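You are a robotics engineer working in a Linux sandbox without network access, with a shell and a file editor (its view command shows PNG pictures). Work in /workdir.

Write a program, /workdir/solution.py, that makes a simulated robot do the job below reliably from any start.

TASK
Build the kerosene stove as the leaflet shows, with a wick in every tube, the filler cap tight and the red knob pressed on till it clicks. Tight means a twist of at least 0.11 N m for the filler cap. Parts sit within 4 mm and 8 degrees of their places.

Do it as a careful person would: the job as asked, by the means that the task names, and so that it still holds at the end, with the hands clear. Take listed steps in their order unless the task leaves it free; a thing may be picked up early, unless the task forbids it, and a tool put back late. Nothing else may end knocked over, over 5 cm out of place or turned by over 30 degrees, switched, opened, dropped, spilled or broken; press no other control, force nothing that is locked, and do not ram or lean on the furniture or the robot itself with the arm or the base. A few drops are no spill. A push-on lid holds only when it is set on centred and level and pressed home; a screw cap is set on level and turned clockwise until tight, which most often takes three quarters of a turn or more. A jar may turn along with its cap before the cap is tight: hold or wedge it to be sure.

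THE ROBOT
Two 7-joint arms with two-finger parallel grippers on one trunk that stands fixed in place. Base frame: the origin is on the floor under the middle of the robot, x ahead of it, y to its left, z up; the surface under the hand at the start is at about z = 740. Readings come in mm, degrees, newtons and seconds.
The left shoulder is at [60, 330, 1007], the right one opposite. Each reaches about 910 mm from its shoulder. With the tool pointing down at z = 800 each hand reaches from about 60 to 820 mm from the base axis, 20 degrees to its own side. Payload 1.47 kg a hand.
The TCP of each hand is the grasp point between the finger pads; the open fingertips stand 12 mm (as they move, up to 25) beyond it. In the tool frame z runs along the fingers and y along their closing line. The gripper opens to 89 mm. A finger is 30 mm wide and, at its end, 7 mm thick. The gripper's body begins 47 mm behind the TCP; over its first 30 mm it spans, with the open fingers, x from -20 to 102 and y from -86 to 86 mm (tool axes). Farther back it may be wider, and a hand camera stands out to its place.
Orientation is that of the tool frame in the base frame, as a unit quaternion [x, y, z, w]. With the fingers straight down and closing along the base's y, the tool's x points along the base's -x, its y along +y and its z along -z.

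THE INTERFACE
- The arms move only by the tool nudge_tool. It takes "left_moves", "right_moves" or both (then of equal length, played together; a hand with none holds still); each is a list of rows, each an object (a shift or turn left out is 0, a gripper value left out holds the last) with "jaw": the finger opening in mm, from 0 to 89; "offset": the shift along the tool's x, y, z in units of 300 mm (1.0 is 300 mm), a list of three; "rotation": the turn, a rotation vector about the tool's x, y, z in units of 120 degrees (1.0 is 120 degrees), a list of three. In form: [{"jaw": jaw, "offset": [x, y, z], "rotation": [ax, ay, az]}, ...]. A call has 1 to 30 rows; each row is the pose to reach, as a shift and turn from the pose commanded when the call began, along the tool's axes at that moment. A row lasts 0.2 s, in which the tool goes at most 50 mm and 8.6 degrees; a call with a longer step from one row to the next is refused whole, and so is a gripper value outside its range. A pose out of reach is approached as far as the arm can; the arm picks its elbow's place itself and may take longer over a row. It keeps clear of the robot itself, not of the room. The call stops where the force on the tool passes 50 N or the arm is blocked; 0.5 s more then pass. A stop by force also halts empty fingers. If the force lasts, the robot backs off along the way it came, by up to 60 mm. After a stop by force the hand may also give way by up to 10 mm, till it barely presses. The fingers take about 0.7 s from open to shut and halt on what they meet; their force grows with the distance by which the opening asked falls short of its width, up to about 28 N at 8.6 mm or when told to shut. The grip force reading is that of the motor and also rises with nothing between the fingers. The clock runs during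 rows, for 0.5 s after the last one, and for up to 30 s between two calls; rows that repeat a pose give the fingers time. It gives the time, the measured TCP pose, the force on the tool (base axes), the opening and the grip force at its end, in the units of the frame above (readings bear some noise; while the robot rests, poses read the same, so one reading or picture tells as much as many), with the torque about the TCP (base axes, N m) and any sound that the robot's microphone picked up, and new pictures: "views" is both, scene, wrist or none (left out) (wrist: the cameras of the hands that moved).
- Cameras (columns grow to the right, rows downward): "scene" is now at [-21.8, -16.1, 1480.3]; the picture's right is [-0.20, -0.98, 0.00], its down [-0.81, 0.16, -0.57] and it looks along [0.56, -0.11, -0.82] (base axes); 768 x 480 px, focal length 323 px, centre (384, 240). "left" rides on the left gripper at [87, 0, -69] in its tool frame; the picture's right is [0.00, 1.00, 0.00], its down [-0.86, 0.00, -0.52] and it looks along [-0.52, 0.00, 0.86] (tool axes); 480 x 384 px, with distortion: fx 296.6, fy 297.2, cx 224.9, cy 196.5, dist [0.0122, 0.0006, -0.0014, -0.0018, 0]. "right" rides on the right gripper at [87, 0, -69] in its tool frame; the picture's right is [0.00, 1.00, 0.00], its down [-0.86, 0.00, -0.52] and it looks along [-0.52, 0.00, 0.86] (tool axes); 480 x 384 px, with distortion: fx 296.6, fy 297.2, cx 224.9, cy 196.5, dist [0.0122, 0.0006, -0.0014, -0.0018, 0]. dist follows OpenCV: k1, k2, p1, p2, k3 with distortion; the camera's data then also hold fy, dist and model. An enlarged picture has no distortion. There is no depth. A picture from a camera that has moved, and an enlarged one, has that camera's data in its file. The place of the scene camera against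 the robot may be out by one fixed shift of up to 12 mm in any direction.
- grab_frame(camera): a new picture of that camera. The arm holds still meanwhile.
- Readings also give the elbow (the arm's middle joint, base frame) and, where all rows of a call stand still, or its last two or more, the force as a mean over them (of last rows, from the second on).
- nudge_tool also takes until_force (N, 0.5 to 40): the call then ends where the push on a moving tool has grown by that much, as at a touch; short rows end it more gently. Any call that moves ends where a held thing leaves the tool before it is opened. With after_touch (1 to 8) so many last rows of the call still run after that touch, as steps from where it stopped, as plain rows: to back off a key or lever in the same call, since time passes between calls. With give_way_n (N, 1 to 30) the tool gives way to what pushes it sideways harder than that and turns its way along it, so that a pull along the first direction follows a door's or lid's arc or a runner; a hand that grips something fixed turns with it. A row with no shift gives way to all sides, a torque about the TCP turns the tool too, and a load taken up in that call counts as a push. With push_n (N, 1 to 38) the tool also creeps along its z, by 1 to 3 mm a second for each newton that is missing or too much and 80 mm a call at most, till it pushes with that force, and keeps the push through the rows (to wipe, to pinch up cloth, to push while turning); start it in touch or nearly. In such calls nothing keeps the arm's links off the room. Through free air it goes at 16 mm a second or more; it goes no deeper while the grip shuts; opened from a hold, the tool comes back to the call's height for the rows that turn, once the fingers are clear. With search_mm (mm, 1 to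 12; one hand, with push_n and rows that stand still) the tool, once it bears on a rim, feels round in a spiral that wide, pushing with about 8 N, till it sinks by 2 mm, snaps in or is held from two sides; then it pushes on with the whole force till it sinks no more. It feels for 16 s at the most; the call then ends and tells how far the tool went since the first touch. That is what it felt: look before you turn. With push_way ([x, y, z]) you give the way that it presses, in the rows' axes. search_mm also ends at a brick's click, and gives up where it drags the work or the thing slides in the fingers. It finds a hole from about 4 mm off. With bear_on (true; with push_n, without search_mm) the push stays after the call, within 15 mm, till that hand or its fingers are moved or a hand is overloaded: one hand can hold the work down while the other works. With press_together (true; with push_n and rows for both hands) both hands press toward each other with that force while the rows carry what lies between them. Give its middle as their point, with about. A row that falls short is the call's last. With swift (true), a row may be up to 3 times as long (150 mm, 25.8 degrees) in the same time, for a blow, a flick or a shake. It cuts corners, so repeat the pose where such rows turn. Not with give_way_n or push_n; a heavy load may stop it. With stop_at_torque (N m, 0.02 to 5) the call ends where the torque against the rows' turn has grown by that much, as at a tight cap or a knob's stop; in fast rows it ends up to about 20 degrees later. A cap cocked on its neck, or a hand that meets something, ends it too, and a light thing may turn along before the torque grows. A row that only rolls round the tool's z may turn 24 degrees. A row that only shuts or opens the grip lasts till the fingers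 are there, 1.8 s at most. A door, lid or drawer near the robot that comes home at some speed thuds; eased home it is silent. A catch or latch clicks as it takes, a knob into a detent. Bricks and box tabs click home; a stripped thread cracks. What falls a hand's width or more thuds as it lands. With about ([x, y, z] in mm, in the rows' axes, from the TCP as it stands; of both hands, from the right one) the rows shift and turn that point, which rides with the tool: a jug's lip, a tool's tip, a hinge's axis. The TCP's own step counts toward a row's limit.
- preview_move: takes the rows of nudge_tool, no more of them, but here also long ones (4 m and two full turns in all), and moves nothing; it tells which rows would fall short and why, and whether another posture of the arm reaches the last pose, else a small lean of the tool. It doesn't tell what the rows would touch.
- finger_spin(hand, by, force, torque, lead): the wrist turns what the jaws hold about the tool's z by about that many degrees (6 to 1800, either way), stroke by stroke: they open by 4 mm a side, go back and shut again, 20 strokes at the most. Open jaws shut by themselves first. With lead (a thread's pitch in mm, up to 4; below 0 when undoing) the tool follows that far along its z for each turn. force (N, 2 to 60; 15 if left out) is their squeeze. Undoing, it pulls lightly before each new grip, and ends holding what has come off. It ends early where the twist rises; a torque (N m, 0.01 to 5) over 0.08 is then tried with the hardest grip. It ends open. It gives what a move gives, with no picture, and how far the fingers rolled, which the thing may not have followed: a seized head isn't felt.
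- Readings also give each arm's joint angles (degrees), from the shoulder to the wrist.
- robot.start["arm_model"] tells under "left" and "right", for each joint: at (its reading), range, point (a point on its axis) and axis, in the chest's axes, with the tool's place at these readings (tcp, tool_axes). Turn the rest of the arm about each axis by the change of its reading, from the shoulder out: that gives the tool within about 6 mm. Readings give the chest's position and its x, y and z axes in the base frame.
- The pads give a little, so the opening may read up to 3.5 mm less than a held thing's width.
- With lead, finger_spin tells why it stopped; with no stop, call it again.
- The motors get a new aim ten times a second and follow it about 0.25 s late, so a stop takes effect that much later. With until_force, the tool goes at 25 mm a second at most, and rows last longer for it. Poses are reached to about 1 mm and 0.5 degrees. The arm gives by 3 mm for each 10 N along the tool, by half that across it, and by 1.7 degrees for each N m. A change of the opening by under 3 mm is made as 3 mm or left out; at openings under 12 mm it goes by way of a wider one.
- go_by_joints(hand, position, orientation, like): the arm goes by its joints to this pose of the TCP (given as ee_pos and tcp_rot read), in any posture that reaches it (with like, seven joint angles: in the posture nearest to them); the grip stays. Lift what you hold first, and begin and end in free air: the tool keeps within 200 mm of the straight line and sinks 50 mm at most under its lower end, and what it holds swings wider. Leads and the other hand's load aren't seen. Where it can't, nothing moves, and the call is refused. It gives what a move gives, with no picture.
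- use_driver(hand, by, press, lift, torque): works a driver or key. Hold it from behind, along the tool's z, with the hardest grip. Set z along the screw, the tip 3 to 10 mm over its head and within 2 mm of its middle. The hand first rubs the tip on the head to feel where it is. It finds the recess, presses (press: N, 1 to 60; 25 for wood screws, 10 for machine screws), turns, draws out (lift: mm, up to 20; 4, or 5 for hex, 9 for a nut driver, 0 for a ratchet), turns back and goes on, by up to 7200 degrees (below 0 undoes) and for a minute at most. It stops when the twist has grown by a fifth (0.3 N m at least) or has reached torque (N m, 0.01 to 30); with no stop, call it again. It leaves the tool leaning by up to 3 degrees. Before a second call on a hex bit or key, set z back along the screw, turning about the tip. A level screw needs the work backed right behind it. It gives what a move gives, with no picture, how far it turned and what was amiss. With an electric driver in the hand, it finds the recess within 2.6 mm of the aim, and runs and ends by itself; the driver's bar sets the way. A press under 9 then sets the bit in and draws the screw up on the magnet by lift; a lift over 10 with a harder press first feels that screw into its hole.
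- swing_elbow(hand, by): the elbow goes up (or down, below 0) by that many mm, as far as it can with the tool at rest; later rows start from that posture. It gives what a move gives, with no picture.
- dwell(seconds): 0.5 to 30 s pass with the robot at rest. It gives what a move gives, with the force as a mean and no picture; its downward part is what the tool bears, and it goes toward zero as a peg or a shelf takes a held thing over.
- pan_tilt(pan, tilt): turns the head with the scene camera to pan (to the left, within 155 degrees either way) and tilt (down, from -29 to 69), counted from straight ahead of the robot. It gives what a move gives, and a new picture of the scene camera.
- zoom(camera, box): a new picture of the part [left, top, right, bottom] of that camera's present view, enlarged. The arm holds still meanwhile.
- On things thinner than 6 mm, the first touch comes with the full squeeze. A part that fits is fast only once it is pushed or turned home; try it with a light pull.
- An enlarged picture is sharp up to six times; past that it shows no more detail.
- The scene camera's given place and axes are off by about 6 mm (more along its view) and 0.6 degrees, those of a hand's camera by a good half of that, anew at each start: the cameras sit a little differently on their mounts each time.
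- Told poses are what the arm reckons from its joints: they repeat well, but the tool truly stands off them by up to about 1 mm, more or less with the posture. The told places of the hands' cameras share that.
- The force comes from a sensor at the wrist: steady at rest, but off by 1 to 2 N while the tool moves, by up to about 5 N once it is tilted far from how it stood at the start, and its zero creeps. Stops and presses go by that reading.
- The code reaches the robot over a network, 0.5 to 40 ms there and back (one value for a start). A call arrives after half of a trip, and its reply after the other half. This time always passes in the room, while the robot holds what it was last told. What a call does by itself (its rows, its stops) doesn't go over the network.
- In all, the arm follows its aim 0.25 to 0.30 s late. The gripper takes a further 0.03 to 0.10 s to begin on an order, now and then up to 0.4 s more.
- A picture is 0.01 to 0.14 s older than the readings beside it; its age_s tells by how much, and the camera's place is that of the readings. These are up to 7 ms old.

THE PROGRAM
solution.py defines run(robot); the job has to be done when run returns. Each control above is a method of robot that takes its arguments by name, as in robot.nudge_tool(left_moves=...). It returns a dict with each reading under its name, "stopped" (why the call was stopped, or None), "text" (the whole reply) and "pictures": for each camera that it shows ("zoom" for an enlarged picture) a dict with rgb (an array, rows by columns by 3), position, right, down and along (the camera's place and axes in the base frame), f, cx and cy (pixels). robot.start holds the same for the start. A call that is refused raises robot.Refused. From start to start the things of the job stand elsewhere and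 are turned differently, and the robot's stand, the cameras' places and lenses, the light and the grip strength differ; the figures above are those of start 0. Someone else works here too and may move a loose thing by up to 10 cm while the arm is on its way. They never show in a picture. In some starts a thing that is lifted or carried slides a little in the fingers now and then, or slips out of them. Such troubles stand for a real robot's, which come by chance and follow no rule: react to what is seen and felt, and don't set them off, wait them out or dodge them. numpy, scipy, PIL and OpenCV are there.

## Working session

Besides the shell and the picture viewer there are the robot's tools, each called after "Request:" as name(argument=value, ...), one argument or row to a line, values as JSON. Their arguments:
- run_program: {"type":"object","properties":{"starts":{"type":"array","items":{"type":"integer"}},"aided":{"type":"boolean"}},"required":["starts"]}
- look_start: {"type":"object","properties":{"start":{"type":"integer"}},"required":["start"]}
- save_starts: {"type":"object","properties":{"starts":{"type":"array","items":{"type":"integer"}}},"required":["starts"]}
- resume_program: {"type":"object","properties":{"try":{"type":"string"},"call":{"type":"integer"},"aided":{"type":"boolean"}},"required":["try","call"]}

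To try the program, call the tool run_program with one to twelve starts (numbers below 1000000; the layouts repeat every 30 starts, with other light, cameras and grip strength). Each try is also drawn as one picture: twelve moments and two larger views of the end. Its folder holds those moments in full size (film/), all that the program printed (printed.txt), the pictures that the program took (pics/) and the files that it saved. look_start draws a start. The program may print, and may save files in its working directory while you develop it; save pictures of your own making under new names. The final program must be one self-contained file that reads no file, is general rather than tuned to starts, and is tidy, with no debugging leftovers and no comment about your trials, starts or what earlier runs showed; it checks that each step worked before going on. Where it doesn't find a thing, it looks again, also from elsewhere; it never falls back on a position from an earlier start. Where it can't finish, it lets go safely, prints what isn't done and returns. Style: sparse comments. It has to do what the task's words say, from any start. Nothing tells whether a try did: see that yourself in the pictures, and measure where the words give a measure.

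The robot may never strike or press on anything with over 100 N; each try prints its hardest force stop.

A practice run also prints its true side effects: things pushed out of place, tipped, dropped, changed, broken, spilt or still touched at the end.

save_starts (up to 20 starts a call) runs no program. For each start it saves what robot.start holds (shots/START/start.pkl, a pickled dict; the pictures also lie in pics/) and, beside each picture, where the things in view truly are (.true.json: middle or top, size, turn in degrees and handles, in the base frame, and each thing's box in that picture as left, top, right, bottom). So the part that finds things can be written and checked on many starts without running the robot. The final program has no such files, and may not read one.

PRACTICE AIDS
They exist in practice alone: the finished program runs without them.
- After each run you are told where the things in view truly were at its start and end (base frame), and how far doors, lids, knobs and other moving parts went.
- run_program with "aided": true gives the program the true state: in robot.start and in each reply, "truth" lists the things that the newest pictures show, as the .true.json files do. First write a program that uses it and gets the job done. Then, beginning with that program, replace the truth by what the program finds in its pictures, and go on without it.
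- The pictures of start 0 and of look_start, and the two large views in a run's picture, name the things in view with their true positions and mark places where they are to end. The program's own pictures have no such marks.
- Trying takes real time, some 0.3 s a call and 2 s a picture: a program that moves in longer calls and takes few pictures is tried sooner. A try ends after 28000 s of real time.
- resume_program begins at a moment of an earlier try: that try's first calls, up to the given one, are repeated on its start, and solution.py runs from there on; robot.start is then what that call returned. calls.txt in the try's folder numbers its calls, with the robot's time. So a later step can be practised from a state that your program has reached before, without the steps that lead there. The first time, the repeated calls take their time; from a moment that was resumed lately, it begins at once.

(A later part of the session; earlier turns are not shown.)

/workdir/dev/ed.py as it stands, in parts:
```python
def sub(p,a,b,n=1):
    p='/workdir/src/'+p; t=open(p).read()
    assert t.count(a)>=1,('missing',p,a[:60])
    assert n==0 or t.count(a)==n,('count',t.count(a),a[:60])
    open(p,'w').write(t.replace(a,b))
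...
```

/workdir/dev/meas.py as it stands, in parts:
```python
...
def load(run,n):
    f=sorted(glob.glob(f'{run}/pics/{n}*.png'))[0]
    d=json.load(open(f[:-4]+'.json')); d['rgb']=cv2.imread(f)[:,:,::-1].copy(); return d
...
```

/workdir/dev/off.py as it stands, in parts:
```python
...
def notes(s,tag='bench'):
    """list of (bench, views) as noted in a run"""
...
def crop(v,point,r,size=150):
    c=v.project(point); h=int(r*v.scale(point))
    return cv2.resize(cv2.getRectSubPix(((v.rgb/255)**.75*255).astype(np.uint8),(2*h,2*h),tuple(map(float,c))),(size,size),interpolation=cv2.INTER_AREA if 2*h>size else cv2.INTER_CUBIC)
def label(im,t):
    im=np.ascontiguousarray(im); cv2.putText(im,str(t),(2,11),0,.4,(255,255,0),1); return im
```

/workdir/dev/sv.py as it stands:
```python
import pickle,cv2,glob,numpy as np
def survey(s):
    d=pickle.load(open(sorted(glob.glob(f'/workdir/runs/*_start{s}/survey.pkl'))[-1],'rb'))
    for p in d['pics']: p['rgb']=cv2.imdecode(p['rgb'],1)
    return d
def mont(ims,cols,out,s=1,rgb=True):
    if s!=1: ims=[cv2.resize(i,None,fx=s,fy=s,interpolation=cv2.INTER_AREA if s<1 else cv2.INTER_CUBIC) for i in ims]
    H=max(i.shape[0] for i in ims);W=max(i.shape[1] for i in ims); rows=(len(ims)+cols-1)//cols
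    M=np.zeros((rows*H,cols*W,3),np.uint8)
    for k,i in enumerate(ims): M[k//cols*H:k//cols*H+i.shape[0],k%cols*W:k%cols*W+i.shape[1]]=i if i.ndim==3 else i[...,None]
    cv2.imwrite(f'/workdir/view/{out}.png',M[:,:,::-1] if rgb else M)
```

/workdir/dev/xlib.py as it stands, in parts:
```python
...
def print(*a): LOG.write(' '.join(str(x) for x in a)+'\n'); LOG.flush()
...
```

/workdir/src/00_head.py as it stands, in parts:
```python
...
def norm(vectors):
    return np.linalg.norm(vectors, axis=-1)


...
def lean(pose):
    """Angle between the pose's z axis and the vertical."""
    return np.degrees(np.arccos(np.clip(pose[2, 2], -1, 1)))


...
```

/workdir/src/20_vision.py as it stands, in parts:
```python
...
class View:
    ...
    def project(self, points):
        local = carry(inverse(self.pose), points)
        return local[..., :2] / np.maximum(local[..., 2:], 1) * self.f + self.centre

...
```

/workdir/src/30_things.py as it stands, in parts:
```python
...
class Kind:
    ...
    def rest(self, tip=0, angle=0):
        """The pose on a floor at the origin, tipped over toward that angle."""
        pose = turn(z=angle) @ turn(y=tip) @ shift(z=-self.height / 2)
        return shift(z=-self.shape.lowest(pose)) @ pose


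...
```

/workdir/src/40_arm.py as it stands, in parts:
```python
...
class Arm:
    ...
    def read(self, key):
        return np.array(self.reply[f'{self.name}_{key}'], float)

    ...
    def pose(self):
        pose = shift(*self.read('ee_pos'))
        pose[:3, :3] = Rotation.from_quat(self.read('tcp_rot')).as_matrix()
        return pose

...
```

```bash
cd /workdir && cat dev/p_capflip.py dev/build.py dev/ed.py dev/lg.sh dev/fm.py dev/off.py; ls dev runs | head -100
```

```text
def run(robot):
    b = Builder(robot); bench = b.bench
    for arm in bench.arms:
        arm.move(arm.within_reach(shift(z=max(0, 1130 - arm.aim[2, 3])) @ arm.aim))
        arm.untwist()
    bench.get_bearings()
    b.persist(functools.partial(b.mount, KINDS['red knob']), KINDS['red knob'])
    cap = next(p for p in bench.loose if p.kind.name == 'filler cap'); kind = cap.kind
    if lean(cap.pose) > 90: cap.pose = cap.pose @ kind.flip
    b.part = cap
    for rests in ([kind.rest(90, a) for a in range(0, 360, 45)], [kind.rest(180)]):
        pl = Planner(bench, cap); spot = bench.clearings(cap)[0]
        if len(rests) == 1:
            cap.pose = cap.pose @ kind.flip; rests = [kind.rest()]
        plan = min((p for r in rests for p in pl.plans(cap.pose, shift(*spot) @ r, True, 1)), key=lambda p: p.cost)
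        log('capplan', plan.cost, plan.arm.name, slant(plan.pose @ plan.take), slant(plan.put), plan.grip, spot)
        arm = plan.arm; bench.ready(arm)
        bench.travel(arm, withdrawn(kind, cap.pose, plan.grip, cap.pose @ plan.take), plan.opening)
        bench.refit(cap, arm); b.pick_up(cap, plan); b.set_down(arm, plan.put)
        note_bench(bench, bench.look_round(cap.middle, 40), 'cap')
    note_bench(bench, bench.look_over_table() + bench.fly_over(bench.tank.pose[:3, 3])[0], 'capwide')
import sys,glob,re
# usage: build.py [final] | build.py files...
a=sys.argv[1:]
final=a[:1]==['final']
files=sorted(glob.glob('/workdir/src/[0-9]*.py')) if not a or final else a
t=''.join(open(f).read() for f in files)
if final:
    t='\n'.join(l for l in t.split('\n') if not l.rstrip().endswith('#DEV'))
    t=re.sub(r'\n{4,}','\n\n\n',t).rstrip()+'\n'
open('/workdir/solution.py','w').write(t)
compile(t,'solution.py','exec'); print(len(t.split('\n')),'lines')
def sub(p,a,b,n=1):
    p='/workdir/src/'+p; t=open(p).read()
    assert t.count(a)>=1,('missing',p,a[:60])
    assert n==0 or t.count(a)==n,('count',t.count(a),a[:60])
    open(p,'w').write(t.replace(a,b))
def between(p,a,b,new):
    p='/workdir/src/'+p; t=open(p).read()
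    i=t.index(a); j=t.index(b,i+1) if b else len(t)
    open(p,'w').write(t[:i]+new+t[j:])
#!/bin/bash
d=${1:-$(ls -d runs/* | tail -1)}; sed 's/  */ /g; s/, /,/g; s/stopped in row [0-9]* ([a-z]* hand): the force on the tool changed[^"]*/TOUCH/' $d/log.txt | cut -c1-230
import sys,cv2,numpy as np,glob,os
# usage: fm.py cols scale run fitnumbers...   (or run:number)
cols,s,run=int(sys.argv[1]),float(sys.argv[2]),sys.argv[3]
ims=[]
for n in sys.argv[4:]:
    r=run
    if ':' in n: r,n=n.split(':')
    d=sorted(glob.glob(f'/workdir/runs/{r}*')+glob.glob(f'/workdir/runs/*_start{r}'))[-1]
    f=glob.glob(f'{d}/fit{int(n):03d}_*.jpg')[0]
    im=cv2.resize(cv2.imread(f),None,fx=s,fy=s,interpolation=cv2.INTER_AREA)
    cv2.putText(im,r+' '+os.path.basename(f)[:-4],(3,12),0,.45,(0,255,255),1); ims.append(im)
H=max(i.shape[0] for i in ims);W=max(i.shape[1] for i in ims)
M=np.zeros(((len(ims)+cols-1)//cols*H,cols*W,3),np.uint8)
for k,i in enumerate(ims): M[k//cols*H:k//cols*H+i.shape[0],k%cols*W:k%cols*W+i.shape[1]]=i
cv2.imwrite('/workdir/view/a.png',M)
import sys,glob,time,json,os; sys.path.insert(0,'/workdir/dev')
from sv import *
OFFLINE=True
for f in sorted(glob.glob('/workdir/src/[0-9]*.py')): exec(compile(open(f).read(),f,'exec'))
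class FakeArm:
    pose=np.eye(4)
def rundir(s): return sorted(glob.glob(f'/workdir/runs/{s}*' if '_' in str(s) else f'/workdir/runs/*_start{s}'))[-1]
def picture(f):
    p=json.load(open(f[:-4]+'.json')); p['rgb']=cv2.imread(f)[...,::-1].copy(); return p
def cameras(d):
    return {n:Camera(n,picture(f'{d}/pics/000_{n}.png'),FakeArm() if n!='scene' else None) for n in ('left','right','scene')}
def draw(fit,v,z=2,pad=20,size=None):
    o=Outline(v,fit.shape,fit.pose,fit.axes,fit.others,3,fit.slips.get(v,np.zeros(2)))
    if not o.count: return np.zeros((10,10,3),np.uint8)
    lo=np.maximum(o.pixels.min(0)-pad,0).astype(int); hi=np.minimum(o.pixels.max(0)+pad,v.size).astype(int)
    if size: z=size/max(hi-lo)
    im=cv2.resize(((v.rgb[lo[1]:hi[1],lo[0]:hi[0]]/255)**.75*255).astype(np.uint8),None,fx=z,fy=z,interpolation=cv2.INTER_CUBIC)
    for q in o.pixels: cv2.circle(im,tuple(np.round((q-lo+.5)*z-.5).astype(int).tolist()),1 if z>2.5 else 0,(255,0,255),-1)
    return im
def dumps(d):
    out=[]
    with open(f'{d}/dump.pkl','rb') as f:
        while True:
            try: out.append(pickle.load(f))
            except EOFError: return out
def things_of(rows):
    shapes={'leaflet':LEAFLET_BULK}
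    out=[Part(KINDS[n],p) if n in KINDS else Thing(shapes.get(n,WICK_HOLDER),p) for n,p,s in rows]
    for t,r in zip(out,rows): t.seat=r[2]; t.name=r[0]
    return out
def notes(s,tag='bench'):
    """list of (bench, views) as noted in a run"""
    d=rundir(s); D=dumps(d); files=sorted(glob.glob(f'{d}/pics/*_zoom.png')); meta={m[0]:m for t,m in D if t=='view'}
    files=files[len(files)-len(meta):]
    for t,n in D:
        if t!=tag: continue
        cams=cameras(d)
        for k,c in cams.items(): c.error,c.white=n['cameras'][k]
        b=Bench.__new__(Bench); b.cameras=cams; b.arms=[]; b.boards=n['boards']; b.tank=Part(STOVE,n['tank'])
        b.loose,b.fitted,b.fixtures=(things_of(n[g]) for g in ('loose','fitted','fixtures'))
        vs=[]
        for i in n['views']:
            v=View(picture(files[i-1]),cams[meta[i][1]],*meta[i][2:4]); v.number=i; vs.append(v)
        yield b,vs
def crop(v,point,r,size=150):
    c=v.project(point); h=int(r*v.scale(point))
    return cv2.resize(cv2.getRectSubPix(((v.rgb/255)**.75*255).astype(np.uint8),(2*h,2*h),tuple(map(float,c))),(size,size),interpolation=cv2.INTER_AREA if 2*h>size else cv2.INTER_CUBIC)
def label(im,t):
    im=np.ascontiguousarray(im); cv2.putText(im,str(t),(2,11),0,.4,(255,255,0),1); return im
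dev:
build.py
cal30.pkl
cal31.pkl
cal32.pkl
cal33.pkl
cal34.pkl
cal35.pkl
cal36.pkl
cal37.pkl
cal38.pkl
cal39.pkl
cal40.pkl
cal41.pkl
collect.py
ed.py
fm.py
lg.sh
m_f.py
m_parts.py
m_parts2.py
m_tank.py
meas.py
mm.py
mont.py
off.py
p_capflip.py
p_survey.py
src_v1
sv.py
t1.py
t10.py
t11.py
t12.py
t2.py
t3.py
t4.py
t5.py
t6.py
t7.py
t8.py
t9.py
tank.pkl
xlib.py

runs:
002_start1
004_start1
005_start1
006_start1
007_start1
008_start1
009_start1
010_start14
010_start9
011_start30
011_start31
011_start32
011_start33
011_start34
011_start35
011_start36
011_start37
011_start38
011_start39
011_start40
011_start41
012_start60
013_start61
013_start62
013_start63
013_start64
013_start66
013_start69
013_start74
013_start76
014_start42
014_start43
014_start44
014_start45
014_start46
014_start47
014_start48
014_start49
014_start50
014_start51
014_start52
014_start53
```

Request:
run_program(
  starts=[72,69],
)

```text
start 72: the program crashed; ended at 155 s after 69 calls; force stops 0; side effects: none; picture: runs/015_start72/film.png
truly, at the start (base frame, mm): stove tank middle [615.0, 10.0, 790.0], turned -90.0 degrees; wick middle [463.0, 399.0, 776.0], turned -87.0 degrees; wick middle [465.0, 359.0, 776.0], turned -87.0 degrees; wick middle [466.0, 319.0, 776.0], turned -87.0 degrees; wick middle [468.0, 279.0, 776.0], turned -87.0 degrees; wick middle [470.0, 239.0, 776.0], turned -87.0 degrees; wick middle [505.0, 401.0, 776.0], turned -87.0 degrees; wick middle [507.0, 361.0, 776.0], turned -87.0 degrees; wick middle [508.0, 321.0, 776.0], turned -87.0 degrees; wick middle [510.0, 281.0, 776.0], turned -87.0 degrees; wick middle [512.0, 241.0, 776.0], turned -87.0 degrees; inner sleeve middle [739.0, -183.0, 791.0], turned -17.0 degrees; outer sleeve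 middle [428.0, -278.0, 799.0], turned 105.0 degrees; heat shield middle [767.0, -341.0, 804.0], turned 61.0 degrees; flame spreader middle [604.0, -193.0, 762.0], turned -89.0 degrees; stove leg middle [441.0, -186.0, 818.0], turned -89.0 degrees
truly, at the end (base frame, mm): stove tank middle [615.0, 10.0, 790.0], turned -90.0 degrees; wick middle [463.0, 399.0, 776.0], turned -87.0 degrees; wick middle [465.0, 359.0, 776.0], turned -87.0 degrees; wick middle [466.0, 319.0, 776.0], turned -87.0 degrees; wick middle [468.0, 279.0, 776.0], turned -87.0 degrees; wick middle [470.0, 239.0, 776.0], turned -87.0 degrees; wick middle [505.0, 401.0, 776.0], turned -87.0 degrees; wick middle [507.0, 361.0, 776.0], turned -87.0 degrees; wick middle [508.0, 321.0, 776.0], turned -87.0 degrees; wick middle [510.0, 281.0, 776.0], turned -87.0 degrees; wick middle [512.0, 241.0, 776.0], turned -87.0 degrees; inner sleeve middle [739.0, -183.0, 791.0], turned -17.0 degrees; outer sleeve middle [428.0, -278.0, 799.0], turned 105.0 degrees; heat shield middle [767.0, -341.0, 804.0], turned 61.0 degrees; flame spreader middle [604.0, -193.0, 762.0], turned -89.0 degrees; stove leg middle [441.0, -186.0, 818.0], turned -89.0 degrees
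Traceback (most recent call last):
  File "solution.py", line 2012, in run
    b.persist(functools.partial(b.mount, KINDS['red knob']), KINDS['red knob'])
    ~~~~~~~~~^^^^^^^^^^^^^^^^^^^^^^^^^^^^^^^^^^^^^^^^^^^^^^^^^^^^^^^^^^^^^^^^^^
  File "solution.py", line 1664, in persist
    return step()
  File "solution.py", line 1732, in mount
    arm = held[0] if held else self.fetch(kind, self.bench.tank.pose @ seat)
                               ~~~~~~~~~~^^^^^^^^^^^^^^^^^^^^^^^^^^^^^^^^^^^
  File "solution.py", line 1755, in fetch
    plan = planner.choose(seat, self.failures // 2)
  File "solution.py", line 1616, in choose
    for plan in itertools.chain(plans[shun:], plans[:shun], self.stopovers(seat)):
                ~~~~~~~~~~~~~~~^^^^^^^^^^^^^^^^^^^^^^^^^^^^^^^^^^^^^^^^^^^^^^^^^^
  File "solution.py", line 1602, in stopovers
    for rest in rests + [kind.rest(180)] * (kind.tumbles and lean(pose) > 130):
                        ~~~~~~~~~~~~~~~~~^~~~~~~~~~~~~~~~~~~~~~~~~~~~~~~~~~~~~
TypeError: can't multiply sequence by non-int of type 'numpy.bool'

start 69: the program crashed; ended at 156 s after 67 calls; force stops 0; side effects: none; picture: runs/015_start69/film.png
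truly, at the start (base frame, mm): stove tank middle [723.0, 12.0, 790.0], turned -90.0 degrees; wick middle [552.0, 411.0, 776.0], turned -93.0 degrees; wick middle [550.0, 371.0, 776.0], turned -93.0 degrees; wick middle [547.0, 331.0, 776.0], turned -93.0 degrees; wick middle [545.0, 291.0, 776.0], turned -93.0 degrees; wick middle [542.0, 251.0, 776.0], turned -93.0 degrees; wick middle [594.0, 408.0, 776.0], turned -93.0 degrees; wick middle [592.0, 369.0, 776.0], turned -93.0 degrees; wick middle [589.0, 329.0, 776.0], turned -93.0 degrees; wick middle [587.0, 289.0, 776.0], turned -93.0 degrees; wick middle [584.0, 249.0, 776.0], turned -93.0 degrees; inner sleeve middle [855.0, -164.0, 788.0], turned -53.0 degrees; outer sleeve middle [563.0, -367.0, 799.0], turned -161.0 degrees; heat shield middle [756.0, -390.0, 806.0], turned 25.0 degrees; flame spreader middle [712.0, -214.0, 762.0], turned 147.0 degrees; stove leg middle [550.0, -180.0, 818.0], turned -90.0 degrees
truly, at the end (base frame, mm): stove tank middle [723.0, 12.0, 790.0], turned -90.0 degrees; wick middle [552.0, 411.0, 776.0], turned -93.0 degrees; wick middle [550.0, 371.0, 776.0], turned -93.0 degrees; wick middle [547.0, 331.0, 776.0], turned -93.0 degrees; wick middle [545.0, 291.0, 776.0], turned -93.0 degrees; wick middle [542.0, 251.0, 776.0], turned -93.0 degrees; wick middle [594.0, 408.0, 776.0], turned -93.0 degrees; wick middle [592.0, 369.0, 776.0], turned -93.0 degrees; wick middle [589.0, 329.0, 776.0], turned -93.0 degrees; wick middle [587.0, 289.0, 776.0], turned -93.0 degrees; wick middle [584.0, 249.0, 776.0], turned -93.0 degrees; inner sleeve middle [855.0, -164.0, 788.0], turned -53.0 degrees; outer sleeve middle [563.0, -367.0, 799.0], turned -161.0 degrees; heat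 shield middle [756.0, -390.0, 806.0], turned 25.0 degrees; flame spreader middle [712.0, -214.0, 762.0], turned 147.0 degrees; stove leg middle [550.0, -180.0, 818.0], turned -90.0 degrees
Traceback (most recent call last):
  File "solution.py", line 2012, in run
    b.persist(functools.partial(b.mount, KINDS['red knob']), KINDS['red knob'])
    ~~~~~~~~~^^^^^^^^^^^^^^^^^^^^^^^^^^^^^^^^^^^^^^^^^^^^^^^^^^^^^^^^^^^^^^^^^^
  File "solution.py", line 1664, in persist
    return step()
  File "solution.py", line 1732, in mount
    arm = held[0] if held else self.fetch(kind, self.bench.tank.pose @ seat)
                               ~~~~~~~~~~^^^^^^^^^^^^^^^^^^^^^^^^^^^^^^^^^^^
  File "solution.py", line 1755, in fetch
    plan = planner.choose(seat, self.failures // 2)
  File "solution.py", line 1616, in choose
    for plan in itertools.chain(plans[shun:], plans[:shun], self.stopovers(seat)):
                ~~~~~~~~~~~~~~~^^^^^^^^^^^^^^^^^^^^^^^^^^^^^^^^^^^^^^^^^^^^^^^^^^
  File "solution.py", line 1602, in stopovers
    for rest in rests + [kind.rest(180)] * (kind.tumbles and lean(pose) > 130):
                        ~~~~~~~~~~~~~~~~~^~~~~~~~~~~~~~~~~~~~~~~~~~~~~~~~~~~~~
TypeError: can't multiply sequence by non-int of type 'numpy.bool'
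```

```bash
cd /workdir && bash dev/lg.sh runs/015_start72 | grep -v play | tail -30;  bash dev/lg.sh runs/015_start69 | grep -v play | tail -12; ls runs/015_start72 runs/015_start72/film
```

```text
 ways [(np.float64(0.8),0.69,178),(0.74,0.74,2),(0.74,0.74,2),(np.float64(0.56),0.49,100),(np.float64(0.52),0.47,97)]
red knob [(0.61,0.69)]
 ways [(np.float64(0.93),0.8,178),(0.81,0.81,2),(0.81,0.81,2),(np.float64(0.57),0.5,62),(0.54,0.54,56)]
filler cap [(0.73,0.8)]
noted bench mem ['VmHWM:\t 367336 kB\n']
 heat shield [ 768.23 -340.19 802.83] lean 5.6 axis [0.1 0. 1. ]
 pot ring [658.37 352.94 759.77] lean 0.2 axis [-0. 0. 1.]
 outer sleeve [ 429.88 -276.93 797.53] lean 0.5 axis [-0.01 0. 1. ]
 inner sleeve [ 739.91 -182.28 789.09] lean 0.2 axis [-0. -0. 1.]
 flame spreader [ 604.84 -191.11 760. ] lean 0.6 axis [0.01 0.01 1. ]
 travel left at 1150 back 0 to [ 609.89 45.73 1070.25]
 travel left at 1096 back 0 to [ 667.64 126.26 1095.59]
 settle [ 0.52 -1.47 -0.02] [ 0.1 -0.05 -0.08]
 travel left at 1096 back 0 to [ 667.63 221.19 1070.25]
 travel left at 1150 back 0 to [ 330. 370. 1150.]
 untwist t 127.3 l [330.1,370.4,1150.0] y-90 l0 F [-0.1,-0.1,0.3] Tz 0.02 w 88.8 q [-9,-36,0,118,0,97,80] 
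 ways [(np.float64(1.07),0.81,179),(np.float64(1.06),0.81,179),(0.6,0.6,5),(np.float64(0.25),0.32,105),(np.float64(0.23),0.32,103)]
noted close mem ['VmHWM:\t 367336 kB\n']
 examined q 0.81
 red knob [679.08 120.41 752.39] lean 178.8 axis [-0.02 0.02 -1. ]
 travel right at 1150 back 0 to [ 451.59 -42.7 1043.97]
 travel right at 1044 back 0 to [ 415.75 -47.91 1043.97]
 travel right at 1044 back 0 to [ 423.11 -12.44 1043.97]
 travel right at 1150 back 0 to [ 330. -370. 1150.]
 untwist t 154.8 r [330.0,-369.5,1150.2] y90 l0 F [-0.2,0.2,0.0] Tz 0.0 w 88.8 q [-8,-36,0,118,0,97,81] 
 ways [(0.83,0.83,0),(0.75,0.75,7),(np.float64(0.71),0.83,180),(np.float64(0.71),0.83,180),(0.7,0.7,10)]
noted close mem ['VmHWM:\t 367336 kB\n']
 examined q 0.83
 filler cap [431.01 -32.73 752.28] lean 0.4 axis [0. 0.01 1. ]
==== red knob go 0 t 155 cpu 32
 examined q 0.60
 red knob [723.87 143.55 752.65] lean 83.1 axis [-0.03 -0.99 0.12]
 travel right at 1150 back 0 to [ 576.85 -13.46 1043.58]
 travel right at 1044 back 0 to [ 540.95 -15.57 1043.58]
 travel right at 1044 back 0 to [ 551.25 18.89 1043.58]
 travel right at 1150 back 0 to [ 330. -370. 1150.]
 elbow 21 t 155.6 r [330.1,-369.7,1149.4] y90 l0 F [0.0,0.1,0.3] Tz -0.01 w 88.8 q [14,-38,-13,118,-8,98,92] 
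 ways [(0.84,0.84,0),(0.72,0.72,11),(np.float64(0.71),0.84,180),(np.float64(0.71),0.84,180),(np.float64(0.63),0.77,175)]
noted close mem ['VmHWM:\t 371436 kB\n']
 examined q 0.84
 filler cap [557.36 -1.79 753.17] lean 0.4 axis [0. 0.01 1. ]
==== red knob go 0 t 156 cpu 31
runs/015_start72:
calls.txt
dump.pkl
film
film.png
log.txt
pics
printed.txt
solution.py

runs/015_start72/film:
00_0s.png
01_14s.png
02_22s.png
03_33s.png
04_47s.png
05_55s.png
06_70s.png
07_80s.png
08_115s.png
09_136s.png
10_145s.png
11_155s.png
```

```bash
cd /workdir && grep -n '\] \* (' src/*.py | cut -c1-200; python3 - <<'E'
import sys; sys.path.insert(0,'dev')
from ed import *
sub('00_head.py',"    return np.degrees(np.arccos(np.clip(pose[2, 2], -1, 1)))","    return float(np.degrees(np.arccos(np.clip(pose[2, 2], -1, 1))))")
sub('60_build.py',"[kind.rest(180)] * (kind.tumbles and lean(pose) > 130)","[kind.rest(180)] * bool(kind.tumbles and lean(pose) > 130)")
E
python3 dev/build.py src/*.py dev/p_capflip.py
```

```text
src/10_shapes.py:91:            profile += [(radius, z) for z in np.arange(top - 12, bottom, -12)] + [(radius, bottom)] * (bottom == 0)
src/20_vision.py:118:    return (found[..., 0] * (ty * ty - tx * tx) - found[..., 1] * 2 * tx * ty) / (tx * tx + ty * ty + 1e-12)
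src/40_arm.py:44:        aside = flange - pose[:3, 2] * (flange @ pose[:3, 2])
src/50_bench.py:51:        return [self.tank] * (self.tank is not None) + self.fitted + self.loose
src/60_build.py:125:            for rest in rests + [kind.rest(180)] * (kind.tumbles and lean(pose) > 130):
src/60_build.py:225:        left += ['tightening the filler cap'] * (not self.tight)
src/60_build.py:310:        lift = part.pose[:3, 2] * (kind.holder.cloud[:, 2].max() + 22) if part.in_holder else 45 * UP
2027 lines
```

Request:
run_program(
  starts=[72,69],
)

```text
start 72: the program crashed; ended at 295 s after 123 calls; force stops 0; side effects: none; picture: runs/016_start72/film.png
truly, at the start (base frame, mm): stove tank middle [615.0, 10.0, 790.0], turned -90.0 degrees; wick middle [463.0, 399.0, 776.0], turned -87.0 degrees; wick middle [465.0, 359.0, 776.0], turned -87.0 degrees; wick middle [466.0, 319.0, 776.0], turned -87.0 degrees; wick middle [468.0, 279.0, 776.0], turned -87.0 degrees; wick middle [470.0, 239.0, 776.0], turned -87.0 degrees; wick middle [505.0, 401.0, 776.0], turned -87.0 degrees; wick middle [507.0, 361.0, 776.0], turned -87.0 degrees; wick middle [508.0, 321.0, 776.0], turned -87.0 degrees; wick middle [510.0, 281.0, 776.0], turned -87.0 degrees; wick middle [512.0, 241.0, 776.0], turned -87.0 degrees; inner sleeve middle [739.0, -183.0, 791.0], turned -17.0 degrees; outer sleeve middle [428.0, -278.0, 799.0], turned 105.0 degrees; heat shield middle [767.0, -341.0, 804.0], turned 61.0 degrees; flame spreader middle [604.0, -193.0, 762.0], turned -89.0 degrees; stove leg middle [441.0, -186.0, 818.0], turned -89.0 degrees
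truly, at the end (base frame, mm): stove tank middle [615.0, 10.0, 790.0], turned -90.0 degrees; wick middle [463.0, 399.0, 776.0], turned -87.0 degrees; wick middle [465.0, 359.0, 776.0], turned -87.0 degrees; wick middle [466.0, 319.0, 776.0], turned -87.0 degrees; wick middle [468.0, 279.0, 776.0], turned -87.0 degrees; wick middle [470.0, 239.0, 776.0], turned -87.0 degrees; wick middle [505.0, 401.0, 776.0], turned -87.0 degrees; wick middle [507.0, 361.0, 776.0], turned -87.0 degrees; wick middle [508.0, 321.0, 776.0], turned -87.0 degrees; wick middle [510.0, 281.0, 776.0], turned -87.0 degrees; wick middle [512.0, 241.0, 776.0], turned -87.0 degrees; inner sleeve middle [739.0, -183.0, 791.0], turned -17.0 degrees; outer sleeve middle [428.0, -278.0, 799.0], turned 105.0 degrees; heat shield middle [767.0, -341.0, 804.0], turned 61.0 degrees; flame spreader middle [604.0, -193.0, 762.0], turned -89.0 degrees; stove leg middle [441.0, -186.0, 818.0], turned -89.0 degrees
Traceback (most recent call last):
  File "solution.py", line 2022, in run
    arm = plan.arm; bench.ready(arm)
                    ~~~~~~~~~~~^^^^^
  File "solution.py", line 1234, in ready
    self.park(self.arms[arm.side > 0])
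    ~~~~~~~~~^^^^^^^^^^^^^^^^^^^^^^^^^
  File "solution.py", line 1228, in park
    self.travel(arm, arm.home)
    ~~~~~~~~~~~^^^^^^^^^^^^^^^
  File "solution.py", line 1222, in travel
    arm.move(*way[1:] or [goal], jaw=jaw)
    ~~~~~~~~^^^^^^^^^^^^^^^^^^^^^^^^^^^^^
  File "solution.py", line 1066, in move
    raise Trouble(stop)
<run_path>.Trouble: out of reach

start 69: the program crashed; ended at 634 s after 241 calls; force stops 0; side effects: none; picture: runs/016_start69/film.png
truly, at the start (base frame, mm): stove tank middle [723.0, 12.0, 790.0], turned -90.0 degrees; wick middle [552.0, 411.0, 776.0], turned -93.0 degrees; wick middle [550.0, 371.0, 776.0], turned -93.0 degrees; wick middle [547.0, 331.0, 776.0], turned -93.0 degrees; wick middle [545.0, 291.0, 776.0], turned -93.0 degrees; wick middle [542.0, 251.0, 776.0], turned -93.0 degrees; wick middle [594.0, 408.0, 776.0], turned -93.0 degrees; wick middle [592.0, 369.0, 776.0], turned -93.0 degrees; wick middle [589.0, 329.0, 776.0], turned -93.0 degrees; wick middle [587.0, 289.0, 776.0], turned -93.0 degrees; wick middle [584.0, 249.0, 776.0], turned -93.0 degrees; inner sleeve middle [855.0, -164.0, 788.0], turned -53.0 degrees; outer sleeve middle [563.0, -367.0, 799.0], turned -161.0 degrees; heat shield middle [756.0, -390.0, 806.0], turned 25.0 degrees; flame spreader middle [712.0, -214.0, 762.0], turned 147.0 degrees; stove leg middle [550.0, -180.0, 818.0], turned -90.0 degrees
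truly, at the end (base frame, mm): stove tank middle [723.0, 12.0, 790.0], turned -90.0 degrees; wick middle [552.0, 411.0, 776.0], turned -93.0 degrees; wick middle [550.0, 371.0, 776.0], turned -93.0 degrees; wick middle [547.0, 331.0, 776.0], turned -93.0 degrees; wick middle [545.0, 291.0, 776.0], turned -93.0 degrees; wick middle [542.0, 251.0, 776.0], turned -93.0 degrees; wick middle [594.0, 408.0, 776.0], turned -93.0 degrees; wick middle [592.0, 369.0, 776.0], turned -93.0 degrees; wick middle [589.0, 329.0, 776.0], turned -93.0 degrees; wick middle [587.0, 289.0, 776.0], turned -93.0 degrees; wick middle [584.0, 249.0, 776.0], turned -93.0 degrees; inner sleeve middle [855.0, -164.0, 788.0], turned -53.0 degrees; outer sleeve middle [563.0, -367.0, 799.0], turned -161.0 degrees; heat shield middle [756.0, -390.0, 806.0], turned 25.0 degrees; flame spreader middle [712.0, -214.0, 762.0], turned 147.0 degrees; stove leg middle [550.0, -180.0, 818.0], turned -90.0 degrees
Trying again: no hand can bring the red knob to its place.
Trying again: no hand can bring the red knob to its place.
Trying again: no hand can bring the red knob to its place.
Trying again: the red knob is not where it was.
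Traceback (most recent call last):
  File "solution.py", line 2020, in run
    plan = min((p for r in rests for p in pl.plans(cap.pose, shift(*spot) @ r, True, 1)), key=lambda p: p.cost)
ValueError: min() iterable argument is empty
```

```bash
cd /workdir && bash dev/lg.sh runs/016_start72 | sed -n '/==== red knob/,$p' | cut -c1-200
```

```text
==== red knob go 0 t 152 cpu 27
plan red knob cost 83.5 left slant 31 59 wind 267 258 open 43 level 18 stopover True cpu 107
 preview every row is in reach
 travel left at 1150 back 0 to [684.68 134.05 813.72]
 play22 t 186.8 l [683.9,133.8,813.4] y-110 l31 F [-0.6,-0.4,-0.2] Tz 0.03 w 42.8 q [4,52,6,67,26,69,67] 
 fit1 refit q 0.73 [('l',206,0.78),('s',33,0.44)] at [680.26 122.33 763.5 ] d [1.05 2.14 0.59] rot [ 0.4 -1.2 -0. ] lean 178.7 sd [0.46 0.33 0.45 0.29 0.26]
 play3 t 188.3 l [684.3,135.7,814.3] y-110 l30 F [-0.9,-0.5,-0.2] Tz 0.06 w 42.8 q [4,51,6,69,26,68,66] 
 play11 t 191.1 l [684.2,136.3,773.4] y-110 l30 F [-0.6,-0.5,-0.1] Tz 0.03 w 42.8 q [4,55,6,69,27,64,64] 
 play3 t 192.6 l [684.3,136.4,773.8] y-110 l30 F [-0.7,-0.6,0.8] Tz 0.04 w 26.0 q [4,55,6,69,27,64,64] 
 play5 t 194.2 l [684.7,136.2,819.0] y-110 l30 F [-0.7,-0.5,-0.4] Tz 0.04 w 26.0 q [4,51,6,69,26,68,66] 
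 travel left at 879 back 0 to [400.82 106.98 813.94]
 play24 t 199.7 l [400.2,106.3,815.0] y-135 l59 F [0.7,0.4,-0.7] Tz 0.02 w 26.0 q [57,19,1,132,-62,69,151] 
 play10 t 202.2 l [400.3,105.8,774.6] y-135 l59 F [0.9,0.4,-0.9] Tz 0.05 w 26.0 q [57,26,1,131,-64,67,156] 
 play17 t 203.6 l [399.9,105.8,771.5] y-135 l59 F [0.6,0.4,-0.9] Tz 0.02 w 26.0 q [57,26,1,130,-64,67,156] ["TOUCH"]
 play3 t 205.0 l [400.0,105.9,771.6] y-135 l59 F [0.6,0.4,-0.8] Tz 0.03 w 34.0 q [57,26,1,130,-64,67,156] 
 play8 t 207.1 l [400.0,106.2,817.8] y-135 l59 F [0.6,0.6,-1.0] Tz -0.01 w 34.0 q [57,18,2,132,-62,70,151] 
plan red knob cost 41.4 left slant 44 46 wind 74 76 open 43 level 18 stopover False cpu 110
 preview left hand would fall short: row 15 (row 15: joint 5,6 at its end (1 is at the shoulder); short by 9.0 mm and 105.0 degrees; another posture of the arm reaches the last pose)
plan red knob cost 44.6 left slant 37 53 wind 75 66 open 43 level 18 stopover False cpu 110
 preview every row is in reach
 travel left at 818 back 0 to [420.96 127. 818.01]
 play26 t 217.5 l [418.9,125.7,817.8] y60 l39 F [-1.1,-0.7,-0.3] Tz 0.05 w 42.8 q [-13,44,27,98,-159,-56,56] 
 play5 t 219.0 l [421.5,127.7,818.1] y45 l37 F [-0.8,-0.5,-0.5] Tz 0.04 w 42.8 q [-1,47,17,88,-160,-66,47] 
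 elbow 102 t 219.9 l [421.0,127.3,818.0] y45 l37 F [-1.0,-0.5,-0.2] Tz 0.05 w 42.8 q [-1,47,17,88,-160,-66,47] ['left hand out of reach,approached as far as the arm can: row 1']
 fit2 refit q 0.66 [('l',226,0.62),('s',101,0.74)] at [407.45 112.6 753.81] d [ 0.72 -0.1 0.11] rot [ 1.8 -1.8 1.6] lean 87.5 sd [0.49 0.41 0.51 0.23 0.17]
 play3 t 221.4 l [420.6,127.2,819.2] y47 l34 F [-1.2,-0.5,-0.6] Tz 0.06 w 42.8 q [1,44,13,91,-158,-64,46] 
 play12 t 224.4 l [420.8,126.8,772.9] y47 l34 F [-1.1,-0.3,0.1] Tz 0.07 w 42.8 q [3,49,9,91,-155,-61,42] 
 play3 t 225.9 l [420.8,126.8,772.9] y47 l34 F [-1.0,-0.4,0.0] Tz 0.06 w 27.6 q [3,49,9,91,-155,-61,42] 
 play5 t 227.5 l [420.6,126.9,818.0] y47 l34 F [-1.1,-0.5,-0.4] Tz 0.04 w 27.6 q [4,44,9,91,-155,-65,44] 
spin cost 12.6 rise 0.0 spin 280
 travel left at 871 back 0 to [505.42 2.14 851.18]
 play23 t 232.9 l [505.5,2.6,851.5] y30 l53 F [0.6,0.4,-0.4] Tz 0.0 w 27.6 q [92,73,-69,75,-165,-51,79] 
 elbow 173 t 233.9 l [505.3,2.6,851.6] y30 l53 F [0.7,0.2,-0.6] Tz 0.03 w 27.6 q [91,71,-66,75,-170,-51,82] ['left hand out of reach,approached as far as the arm can: row 1']
 fit3 tank q 0.57 [('l',566,0.57)] at [612.24 10.55 740.13] d [-2.9 -0.75 0.13] rot [ 0. 0. -0.1] lean 0.0 sd [0.39 0.26 0.23 0. 0. ]
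 fit4 tank q 0.76 [('s',982,0.77)] at [616.81 10.9 738.29] d [ 4.56 0.35 -1.71] rot [0. 0. 0.] lean 0.0 sd [0.74 1.06 0.81 0. 0. ]
 near 0.72 far 0.68
 fit5 held q 0.72 [('l',113,0.71),('s',30,0.75)] at [520.74 12.8 830.17] d [-0.25 1.2 -1.2 ] rot [ 0.7 -1.5 0. ] lean 1.5 sd [0.4 0.17 0.13 0.29 0.51]
 play5 t 236.2 l [502.9,1.3,853.0] y30 l52 F [0.5,0.2,-0.8] Tz 0.02 w 27.6 q [92,72,-68,75,-166,-51,78] 
 fit6 tank q 0.58 [('l',566,0.58)] at [612.24 10.51 740.17] d [-0. -0.04 0.17] rot [0. 0. 0.1] lean 0.0 sd [0.38 0.27 0.23 0. 0. ]
 fit7 tank q 0.76 [('s',971,0.77)] at [616.85 11.16 738.51] d [ 4.61 0.66 -1.49] rot [ 0. 0. -0.] lean 0.0 sd [0.76 1.07 0.82 0. 0. ]
 near 0.65 far 0.64
 fit8 held q 0.65 [('l',114,0.63),('s',22,0.7)] at [517.76 11.22 831.47] d [-0.12 -0.11 0.31] rot [ 0.5 -1.3 -0. ] lean 1.5 sd [0.4 0.17 0.13 0.27 0.45]
 play5 t 238.6 l [503.8,1.3,853.3] y30 l50 F [0.7,0.4,-0.5] Tz -0.01 w 27.6 q [92,73,-71,75,-161,-52,74] 
 play5 t 240.2 l [503.6,0.8,842.2] y30 l50 F [0.8,0.4,-0.5] Tz 0.0 w 27.6 q [93,77,-76,76,-152,-53,69] 
 play9 t 242.6 l [504.5,1.0,835.8] y30 l51 F [1.2,0.4,0.3] Tz 0.01 w 27.6 q [93,78,-76,76,-152,-53,70] ["TOUCH"]
lowered to 8.8 blocked True
 play6 t 244.4 l [505.0,1.2,853.2] y30 l50 F [0.7,0.2,-0.7] Tz 0.04 w 27.6 q [93,77,-77,76,-152,-54,68] 
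 fit9 tank q 0.56 [('l',546,0.56)] at [612.63 10.97 740.15] d [0.39 0.46 0.15] rot [0. 0. 0.3] lean 0.0 sd [0.37 0.27 0.24 0. 0. ]
 fit10 tank q 0.77 [('s',925,0.77)] at [617. 11.16 738.31] d [ 4.38 0.2 -1.69] rot [ 0. 0. -0.3] lean 0.0 sd [0.77 1.09 0.84 0. 0. ]
 near 0.66 far 0.67
 fit11 held q 0.66 [('l',114,0.67),('s',10,0.63)] at [519.37 10.77 831.33] d [-0.17 -0.09 -0.01] rot [-0.3 0.4 0. ] lean 0.4 sd [0.43 0.17 0.13 0.28 0.5 ]
 play5 t 246.8 l [504.9,1.2,853.0] y30 l50 F [0.7,0.2,-0.7] Tz 0.02 w 27.6 q [93,77,-77,76,-152,-54,68] 
 play5 t 248.3 l [504.3,0.3,842.3] y30 l51 F [0.9,0.4,-0.4] Tz 0.01 w 27.6 q [93,78,-77,76,-152,-53,69] 
 play9 t 250.7 l [504.8,0.7,833.2] y30 l51 F [0.8,0.6,-0.6] Tz 0.0 w 27.6 q [93,79,-76,76,-151,-53,70] 
 play5 t 252.4 l [505.2,0.8,828.0] y30 l51 F [1.0,0.8,0.3] Tz 0.01 w 27.6 q [93,79,-76,75,-151,-53,70] ["TOUCH"]
lowered to 1.1 blocked True
 play2 t 253.4 l [505.3,0.8,827.8] y30 l51 F [0.6,0.8,2.9] Tz 0.04 w 27.6 q [93,80,-76,75,-151,-53,70] 
 play2 t 254.3 l [505.4,0.7,827.6] y30 l51 F [-0.3,1.3,6.0] Tz 0.03 w 27.6 q [93,80,-76,75,-151,-53,70] 
 play2 t 255.3 l [505.5,0.6,827.5] y30 l51 F [-1.3,1.7,9.5] Tz 0.05 w 27.6 q [93,80,-77,75,-151,-53,71] 
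 play2 t 256.2 l [505.6,0.6,827.5] y30 l51 F [-1.6,1.7,11.2] Tz 0.07 w 27.6 q [93,80,-77,75,-151,-53,71] 
 play2 t 257.2 l [505.7,0.6,827.3] y30 l51 F [-2.5,2.1,14.5] Tz 0.06 w 27.6 q [93,80,-77,75,-151,-53,71] 
 play2 t 258.2 l [504.9,0.8,826.3] y30 l52 F [-4.7,2.9,16.9] Tz 0.1 w 27.6 q [93,81,-77,75,-151,-53,71] ['heard: snap']
 play2 t 259.1 l [504.8,0.9,826.3] y30 l52 F [1.2,0.5,0.4] Tz 0.0 w 27.6 q [93,81,-77,75,-151,-53,71] 
 play3 t 260.5 l [504.8,0.9,826.3] y30 l52 F [0.7,0.4,-0.6] Tz 0.0 w 34.4 q [93,81,-77,75,-151,-53,71] 
 play8 t 262.6 l [504.0,0.8,874.2] y30 l52 F [0.6,0.4,-0.6] Tz 0.0 w 34.4 q [94,76,-80,75,-152,-55,68] 
 fit12 tank q 0.54 [('l',778,0.54)] at [612.85 11.1 739.88] d [ 0.22 0.14 -0.12] rot [ 0. 0. -0.2] lean 0.0 sd [0.36 0.3 0.22 0. 0. ]
 fit13 tank q 0.75 [('s',773,0.76)] at [617.36 11.44 738.41] d [ 4.51 0.34 -1.59] rot [-0. 0. -0.1] lean 0.0 sd [0.84 1.13 0.91 0. 0. ]
 fit14 seated q 0.42 [('l',132,0.44)] at [518.62 10. 806.53] d [-0.23 -0.95 1.53] rot [ 0.7 -1.8 -0. ] lean 2.0 sd [0.29 0.64 0.18 0.42 0.41]
capplan 44.994709919520744 right 31.289383692133555 59.0 FlankGrip(width=30,level=15,beyond=12,cost=20.0) [415.14 121.3 740. ]
 travel left at 1150 back 0 to [ 330. 370. 1150.]
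 play30 t 295.4 l [503.2,2.2,1130.3] y30 l52 F [0.6,0.3,-0.7] Tz -0.01 w 34.4 q [67,61,-89,25,-150,-91,57] ['left hand out of reach,approached as far as the arm can: row 8 (row 8: joint 6 at its end (
```

```bash
cd /workdir && bash dev/lg.sh runs/016_start69 | sed -n '/==== red knob/,$p' | grep -v 'play\|travel\|elbow\|untwist' | cut -c1-200
```

```text
==== red knob go 0 t 153 cpu 27
TROUBLE no hand can bring the red knob to its place
==== red knob go 1 t 153 cpu 158
noted bench mem ['VmHWM:\t 392580 kB\n']
TROUBLE no hand can bring the red knob to its place
==== red knob go 2 t 208 cpu 291
 ways [(np.float64(0.76),0.63,97),(np.float64(0.76),0.62,97),(np.float64(0.76),0.62,96),(np.float64(0.67),0.61,83),(np.float64(0.62),0.59,84)]
red knob [(0.91,0.62)]
noted bench mem ['VmHWM:\t 415628 kB\n']
 ways [(np.float64(0.79),0.52,83),(np.float64(0.79),0.52,83),(np.float64(0.66),0.57,96),(np.float64(0.66),0.56,96),(np.float64(0.66),0.56,96)]
noted close mem ['VmHWM:\t 415628 kB\n']
 examined q 0.52
 red knob [723.97 142.98 752.42] lean 83.4 axis [-0.03 -0.99 0.11]
TROUBLE no hand can bring the red knob to its place
==== red knob go 3 t 292 cpu 425
 ways [(np.float64(0.73),0.62,96),(np.float64(0.73),0.62,96),(np.float64(0.73),0.61,96),(np.float64(0.65),0.6,84),(np.float64(0.64),0.6,84)]
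red knob [(0.9,0.62)]
noted bench mem ['VmHWM:\t 426988 kB\n']
 ways [(np.float64(0.79),0.53,83),(np.float64(0.79),0.52,83),(np.float64(0.79),0.52,83),(np.float64(0.64),0.55,97),(np.float64(0.62),0.54,99)]
noted close mem ['VmHWM:\t 429868 kB\n']
 examined q 0.53
 red knob [723.84 142.97 752.71] lean 83.3 axis [-0.03 -0.99 0.12]
plan red knob cost 95.7 left slant 7 2 wind 284 295 open 43 level 25 stopover True cpu 481
 preview every row is in reach
 settle [-1.2 -1.28 0.97] [0.39 0.05 0.12]
 fit1 refit q 0.61 [('l',207,0.69),('s',117,0.46)] at [724.11 151.95 751.96] d [-0.06 -1.45 0.47] rot [-4.3 0.1 0.1] lean 79.0 sd [0.39 0.49 0.45 0.23 0.33]
plan red knob cost 40.1 left slant 44 46 wind 296 318 open 43 level 18 stopover False cpu 484
 preview every row is in reach
 fit2 refit q 0.31 [('l',185,0.32)] at [515.82 135.43 753.72] d [2.56 2.81 0.02] rot [-0. -0.2 -5.8] lean 90.0 sd [0.51 0.45 0.19 0.1 0.1 ]
TROUBLE the red knob is not where it was
==== red knob go 4 t 438 cpu 485
 settle [1.6 0.8 0.7] [-0.08 -0.08 0. ]
 ways [(np.float64(0.65),0.5,84),(np.float64(0.63),0.51,84),(np.float64(0.62),0.6,103),(np.float64(0.62),0.6,103),(np.float64(0.59),0.58,101)]
red knob [(0.96,0.5)]
noted bench mem ['VmHWM:\t 473660 kB\n']
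 ways [(0.43,0.43,79),(0.43,0.43,79),(0.42,0.42,79),(0.42,0.42,79),(np.float64(0.39),0.43,98)]
noted close mem ['VmHWM:\t 473660 kB\n']
 examined q 0.43
 red knob [513.56 126.01 756.2 ] lean 78.6 axis [-0. -0.98 0.2 ]
plan red knob cost 37.7 left slant 48 31 wind 296 309 open 43 level 18 stopover False cpu 498
 preview every row is in reach
 settle [-0.65 -1.55 -1.01] [ 0.07 -0.06 -0.11]
 fit3 refit q 0.37 [('l',234,0.36),('s',84,0.38)] at [513.95 137.23 757.2 ] d [0.38 0.93 3.08] rot [7.3 0.1 0.7] lean 85.9 sd [0.58 0.52 0.45 0.24 0.27]
spin cost 5.6 rise 0.0 spin 95
 fit4 tank q 0.55 [('l',556,0.55)] at [722.45 12.28 740.69] d [-1.26 0.28 0.69] rot [ 0. -0. -0.1] lean 0.0 sd [0.38 0.15 0.19 0. 0. ]
 fit5 tank q 0.71 [('s',826,0.71)] at [724.22 11.77 740.44] d [ 1.77 -0.51 0.44] rot [0. 0. 0.1] lean 0.0 sd [0.72 1.18 0.91 0. 0. ]
 near 0.46 far 0.47
 fit6 held q 0.46 [('l',132,0.35),('s',91,0.62)] at [630.48 8.25 828.87] d [ 1.19 -3.42 -0.96] rot [1. 0.2 0. ] lean 0.8 sd [0.4 0.16 0.15 0.28 0.46]
 fit7 tank q 0.56 [('l',551,0.56)] at [722.4 11.95 740.89] d [-0.06 -0.33 0.89] rot [ 0. -0. -0.] lean 0.0 sd [0.39 0.15 0.19 0. 0. ]
 fit8 tank q 0.72 [('s',847,0.72)] at [724.43 11.69 740.44] d [ 2.04 -0.26 0.44] rot [0. 0. 0.1] lean 0.0 sd [0.7 1.16 0.91 0. 0. ]
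 near 0.48 far 0.43
 fit9 held q 0.48 [('l',140,0.4),('s',93,0.59)] at [629.16 10.77 829.8 ] d [ 0.11 -1.06 -0.76] rot [-2.1 -0.3 0. ] lean 2.0 sd [0.4 0.15 0.17 0.29 0.51]
lowered to 0.3 blocked True
 fit10 tank q 0.57 [('l',532,0.58)] at [722.36 12.39 741.07] d [-0.04 0.44 1.07] rot [0. 0. 0.1] lean 0.0 sd [0.42 0.16 0.24 0. 0. ]
 fit11 tank q 0.69 [('s',712,0.7)] at [724.68 11.85 740.59] d [ 2.33 -0.54 0.59] rot [0. 0. 0.1] lean 0.0 sd [0.78 1.18 0.89 0. 0. ]
 fit12 seated q 0.42 [('l',143,0.54),('s',130,0.3)] at [628.79 12.09 805.81] d [0.43 0.2 0.81] rot [-1.1 0.4 0. ] lean 1.1 sd [0.43 0.17 0.23 0.42 0.39]
capplan 44.11011468093873 left 31.124340879596446 59.0 FlankGrip(width=30,level=15,beyond=12,cost=20.0) [502.85 -47.91 740. ]
 fit13 refit q 0.79 [('l',165,0.8),('s',60,0.77)] at [557.23 -0.45 740.26] d [-0. 1.53 -5.32] rot [ 0.2 -0.1 -0. ] lean 0.0 sd [0.41 0.27 0.18 0.09 0.09]
 settle [-1.5 -0.6 -1.6] [-0.16 0.32 0.08]
 settle [-1.3 1.6 0.6] [0.16 0. 0.32]
noted cap mem ['VmHWM:\t 483148 kB\n']
```

```bash
cd /workdir && python3 - <<'E'
exec(open('dev/off.py').read())
ims=[]
for tag in ('close',):
  for b,vs in notes('016_start69',tag):
    k=[p for p in b.loose if p.kind.name=='red knob']
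    if not k: continue
    k=k[0]
    if norm(vs[0].project(k.middle)-vs[0].size/2)>150: continue
    for v in vs:
        ims.append(label(crop(v,k.middle,28,240),f'{v.number} {lean(k.pose):.0f}'))
print(len(ims))
ims=ims[:4]+ims[-4:]
for b,vs in notes('016_start69','cap'):
    k=[p for p in b.loose if p.kind.name=='filler cap'][0]
    for v in vs: ims.append(label(crop(v,k.middle,28,240),f'{v.number}'))
M=np.vstack([np.hstack(ims[i:i+4]) for i in range(0,len(ims),4)])
cv2.imwrite('view/a.png',M[...,::-1])
import pickle
s=pickle.load(open(glob.glob('shots/*/start.pkl')[0],'rb'))
for j in s['arm_model']['left']['joints'] if 'joints' in s['arm_model']['left'] else s['arm_model']['left']: print(j)
print({k:v for k,v in s['arm_model']['left'].items() if k!='joints'})
E
```

```text
16
at
range
point
axis
slides
tcp
tool_axes
{'at': [37.57, -21.85, -15.63, 122.74, -5.8, 78.46, -155.74], 'range': [[-175.0, 175.0], [-116.0, 118.0], [-175.0, 175.0], [-3.0, 181.0], [-175.0, 175.0], [-95.0, 178.0], [-175.0, 175.0]], 'point': [[60.0, 330.0, 0.0], [60.0, 330.0, 0.0], [-26.4, 396.5, 272.0], [19.4, 379.1, 290.8], [342.8, 242.5, 297.6], [342.8, 242.5, 297.6], [412.1, 211.3, 200.6]], 'axis': [[0.0, 0.0, -1.0], [0.6097, 0.7926, 0.0], [0.2949, -0.2269, -0.9282], [0.3889, 0.9158, -0.1003], [-0.8936, 0.4015, 0.2006], [0.4095, 0.9123, -0.0013], [0.0011, 0.001, 1.0]], 'slides': [False, False, False, False, False, False, False], 'tcp': [411.9, 211.1, 50.8], 'tool_axes': [[-1.0, -0.0015, 0.0011], [-0.0015, 1.0, -0.001], [-0.0011, -0.001, -1.0]]}
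```

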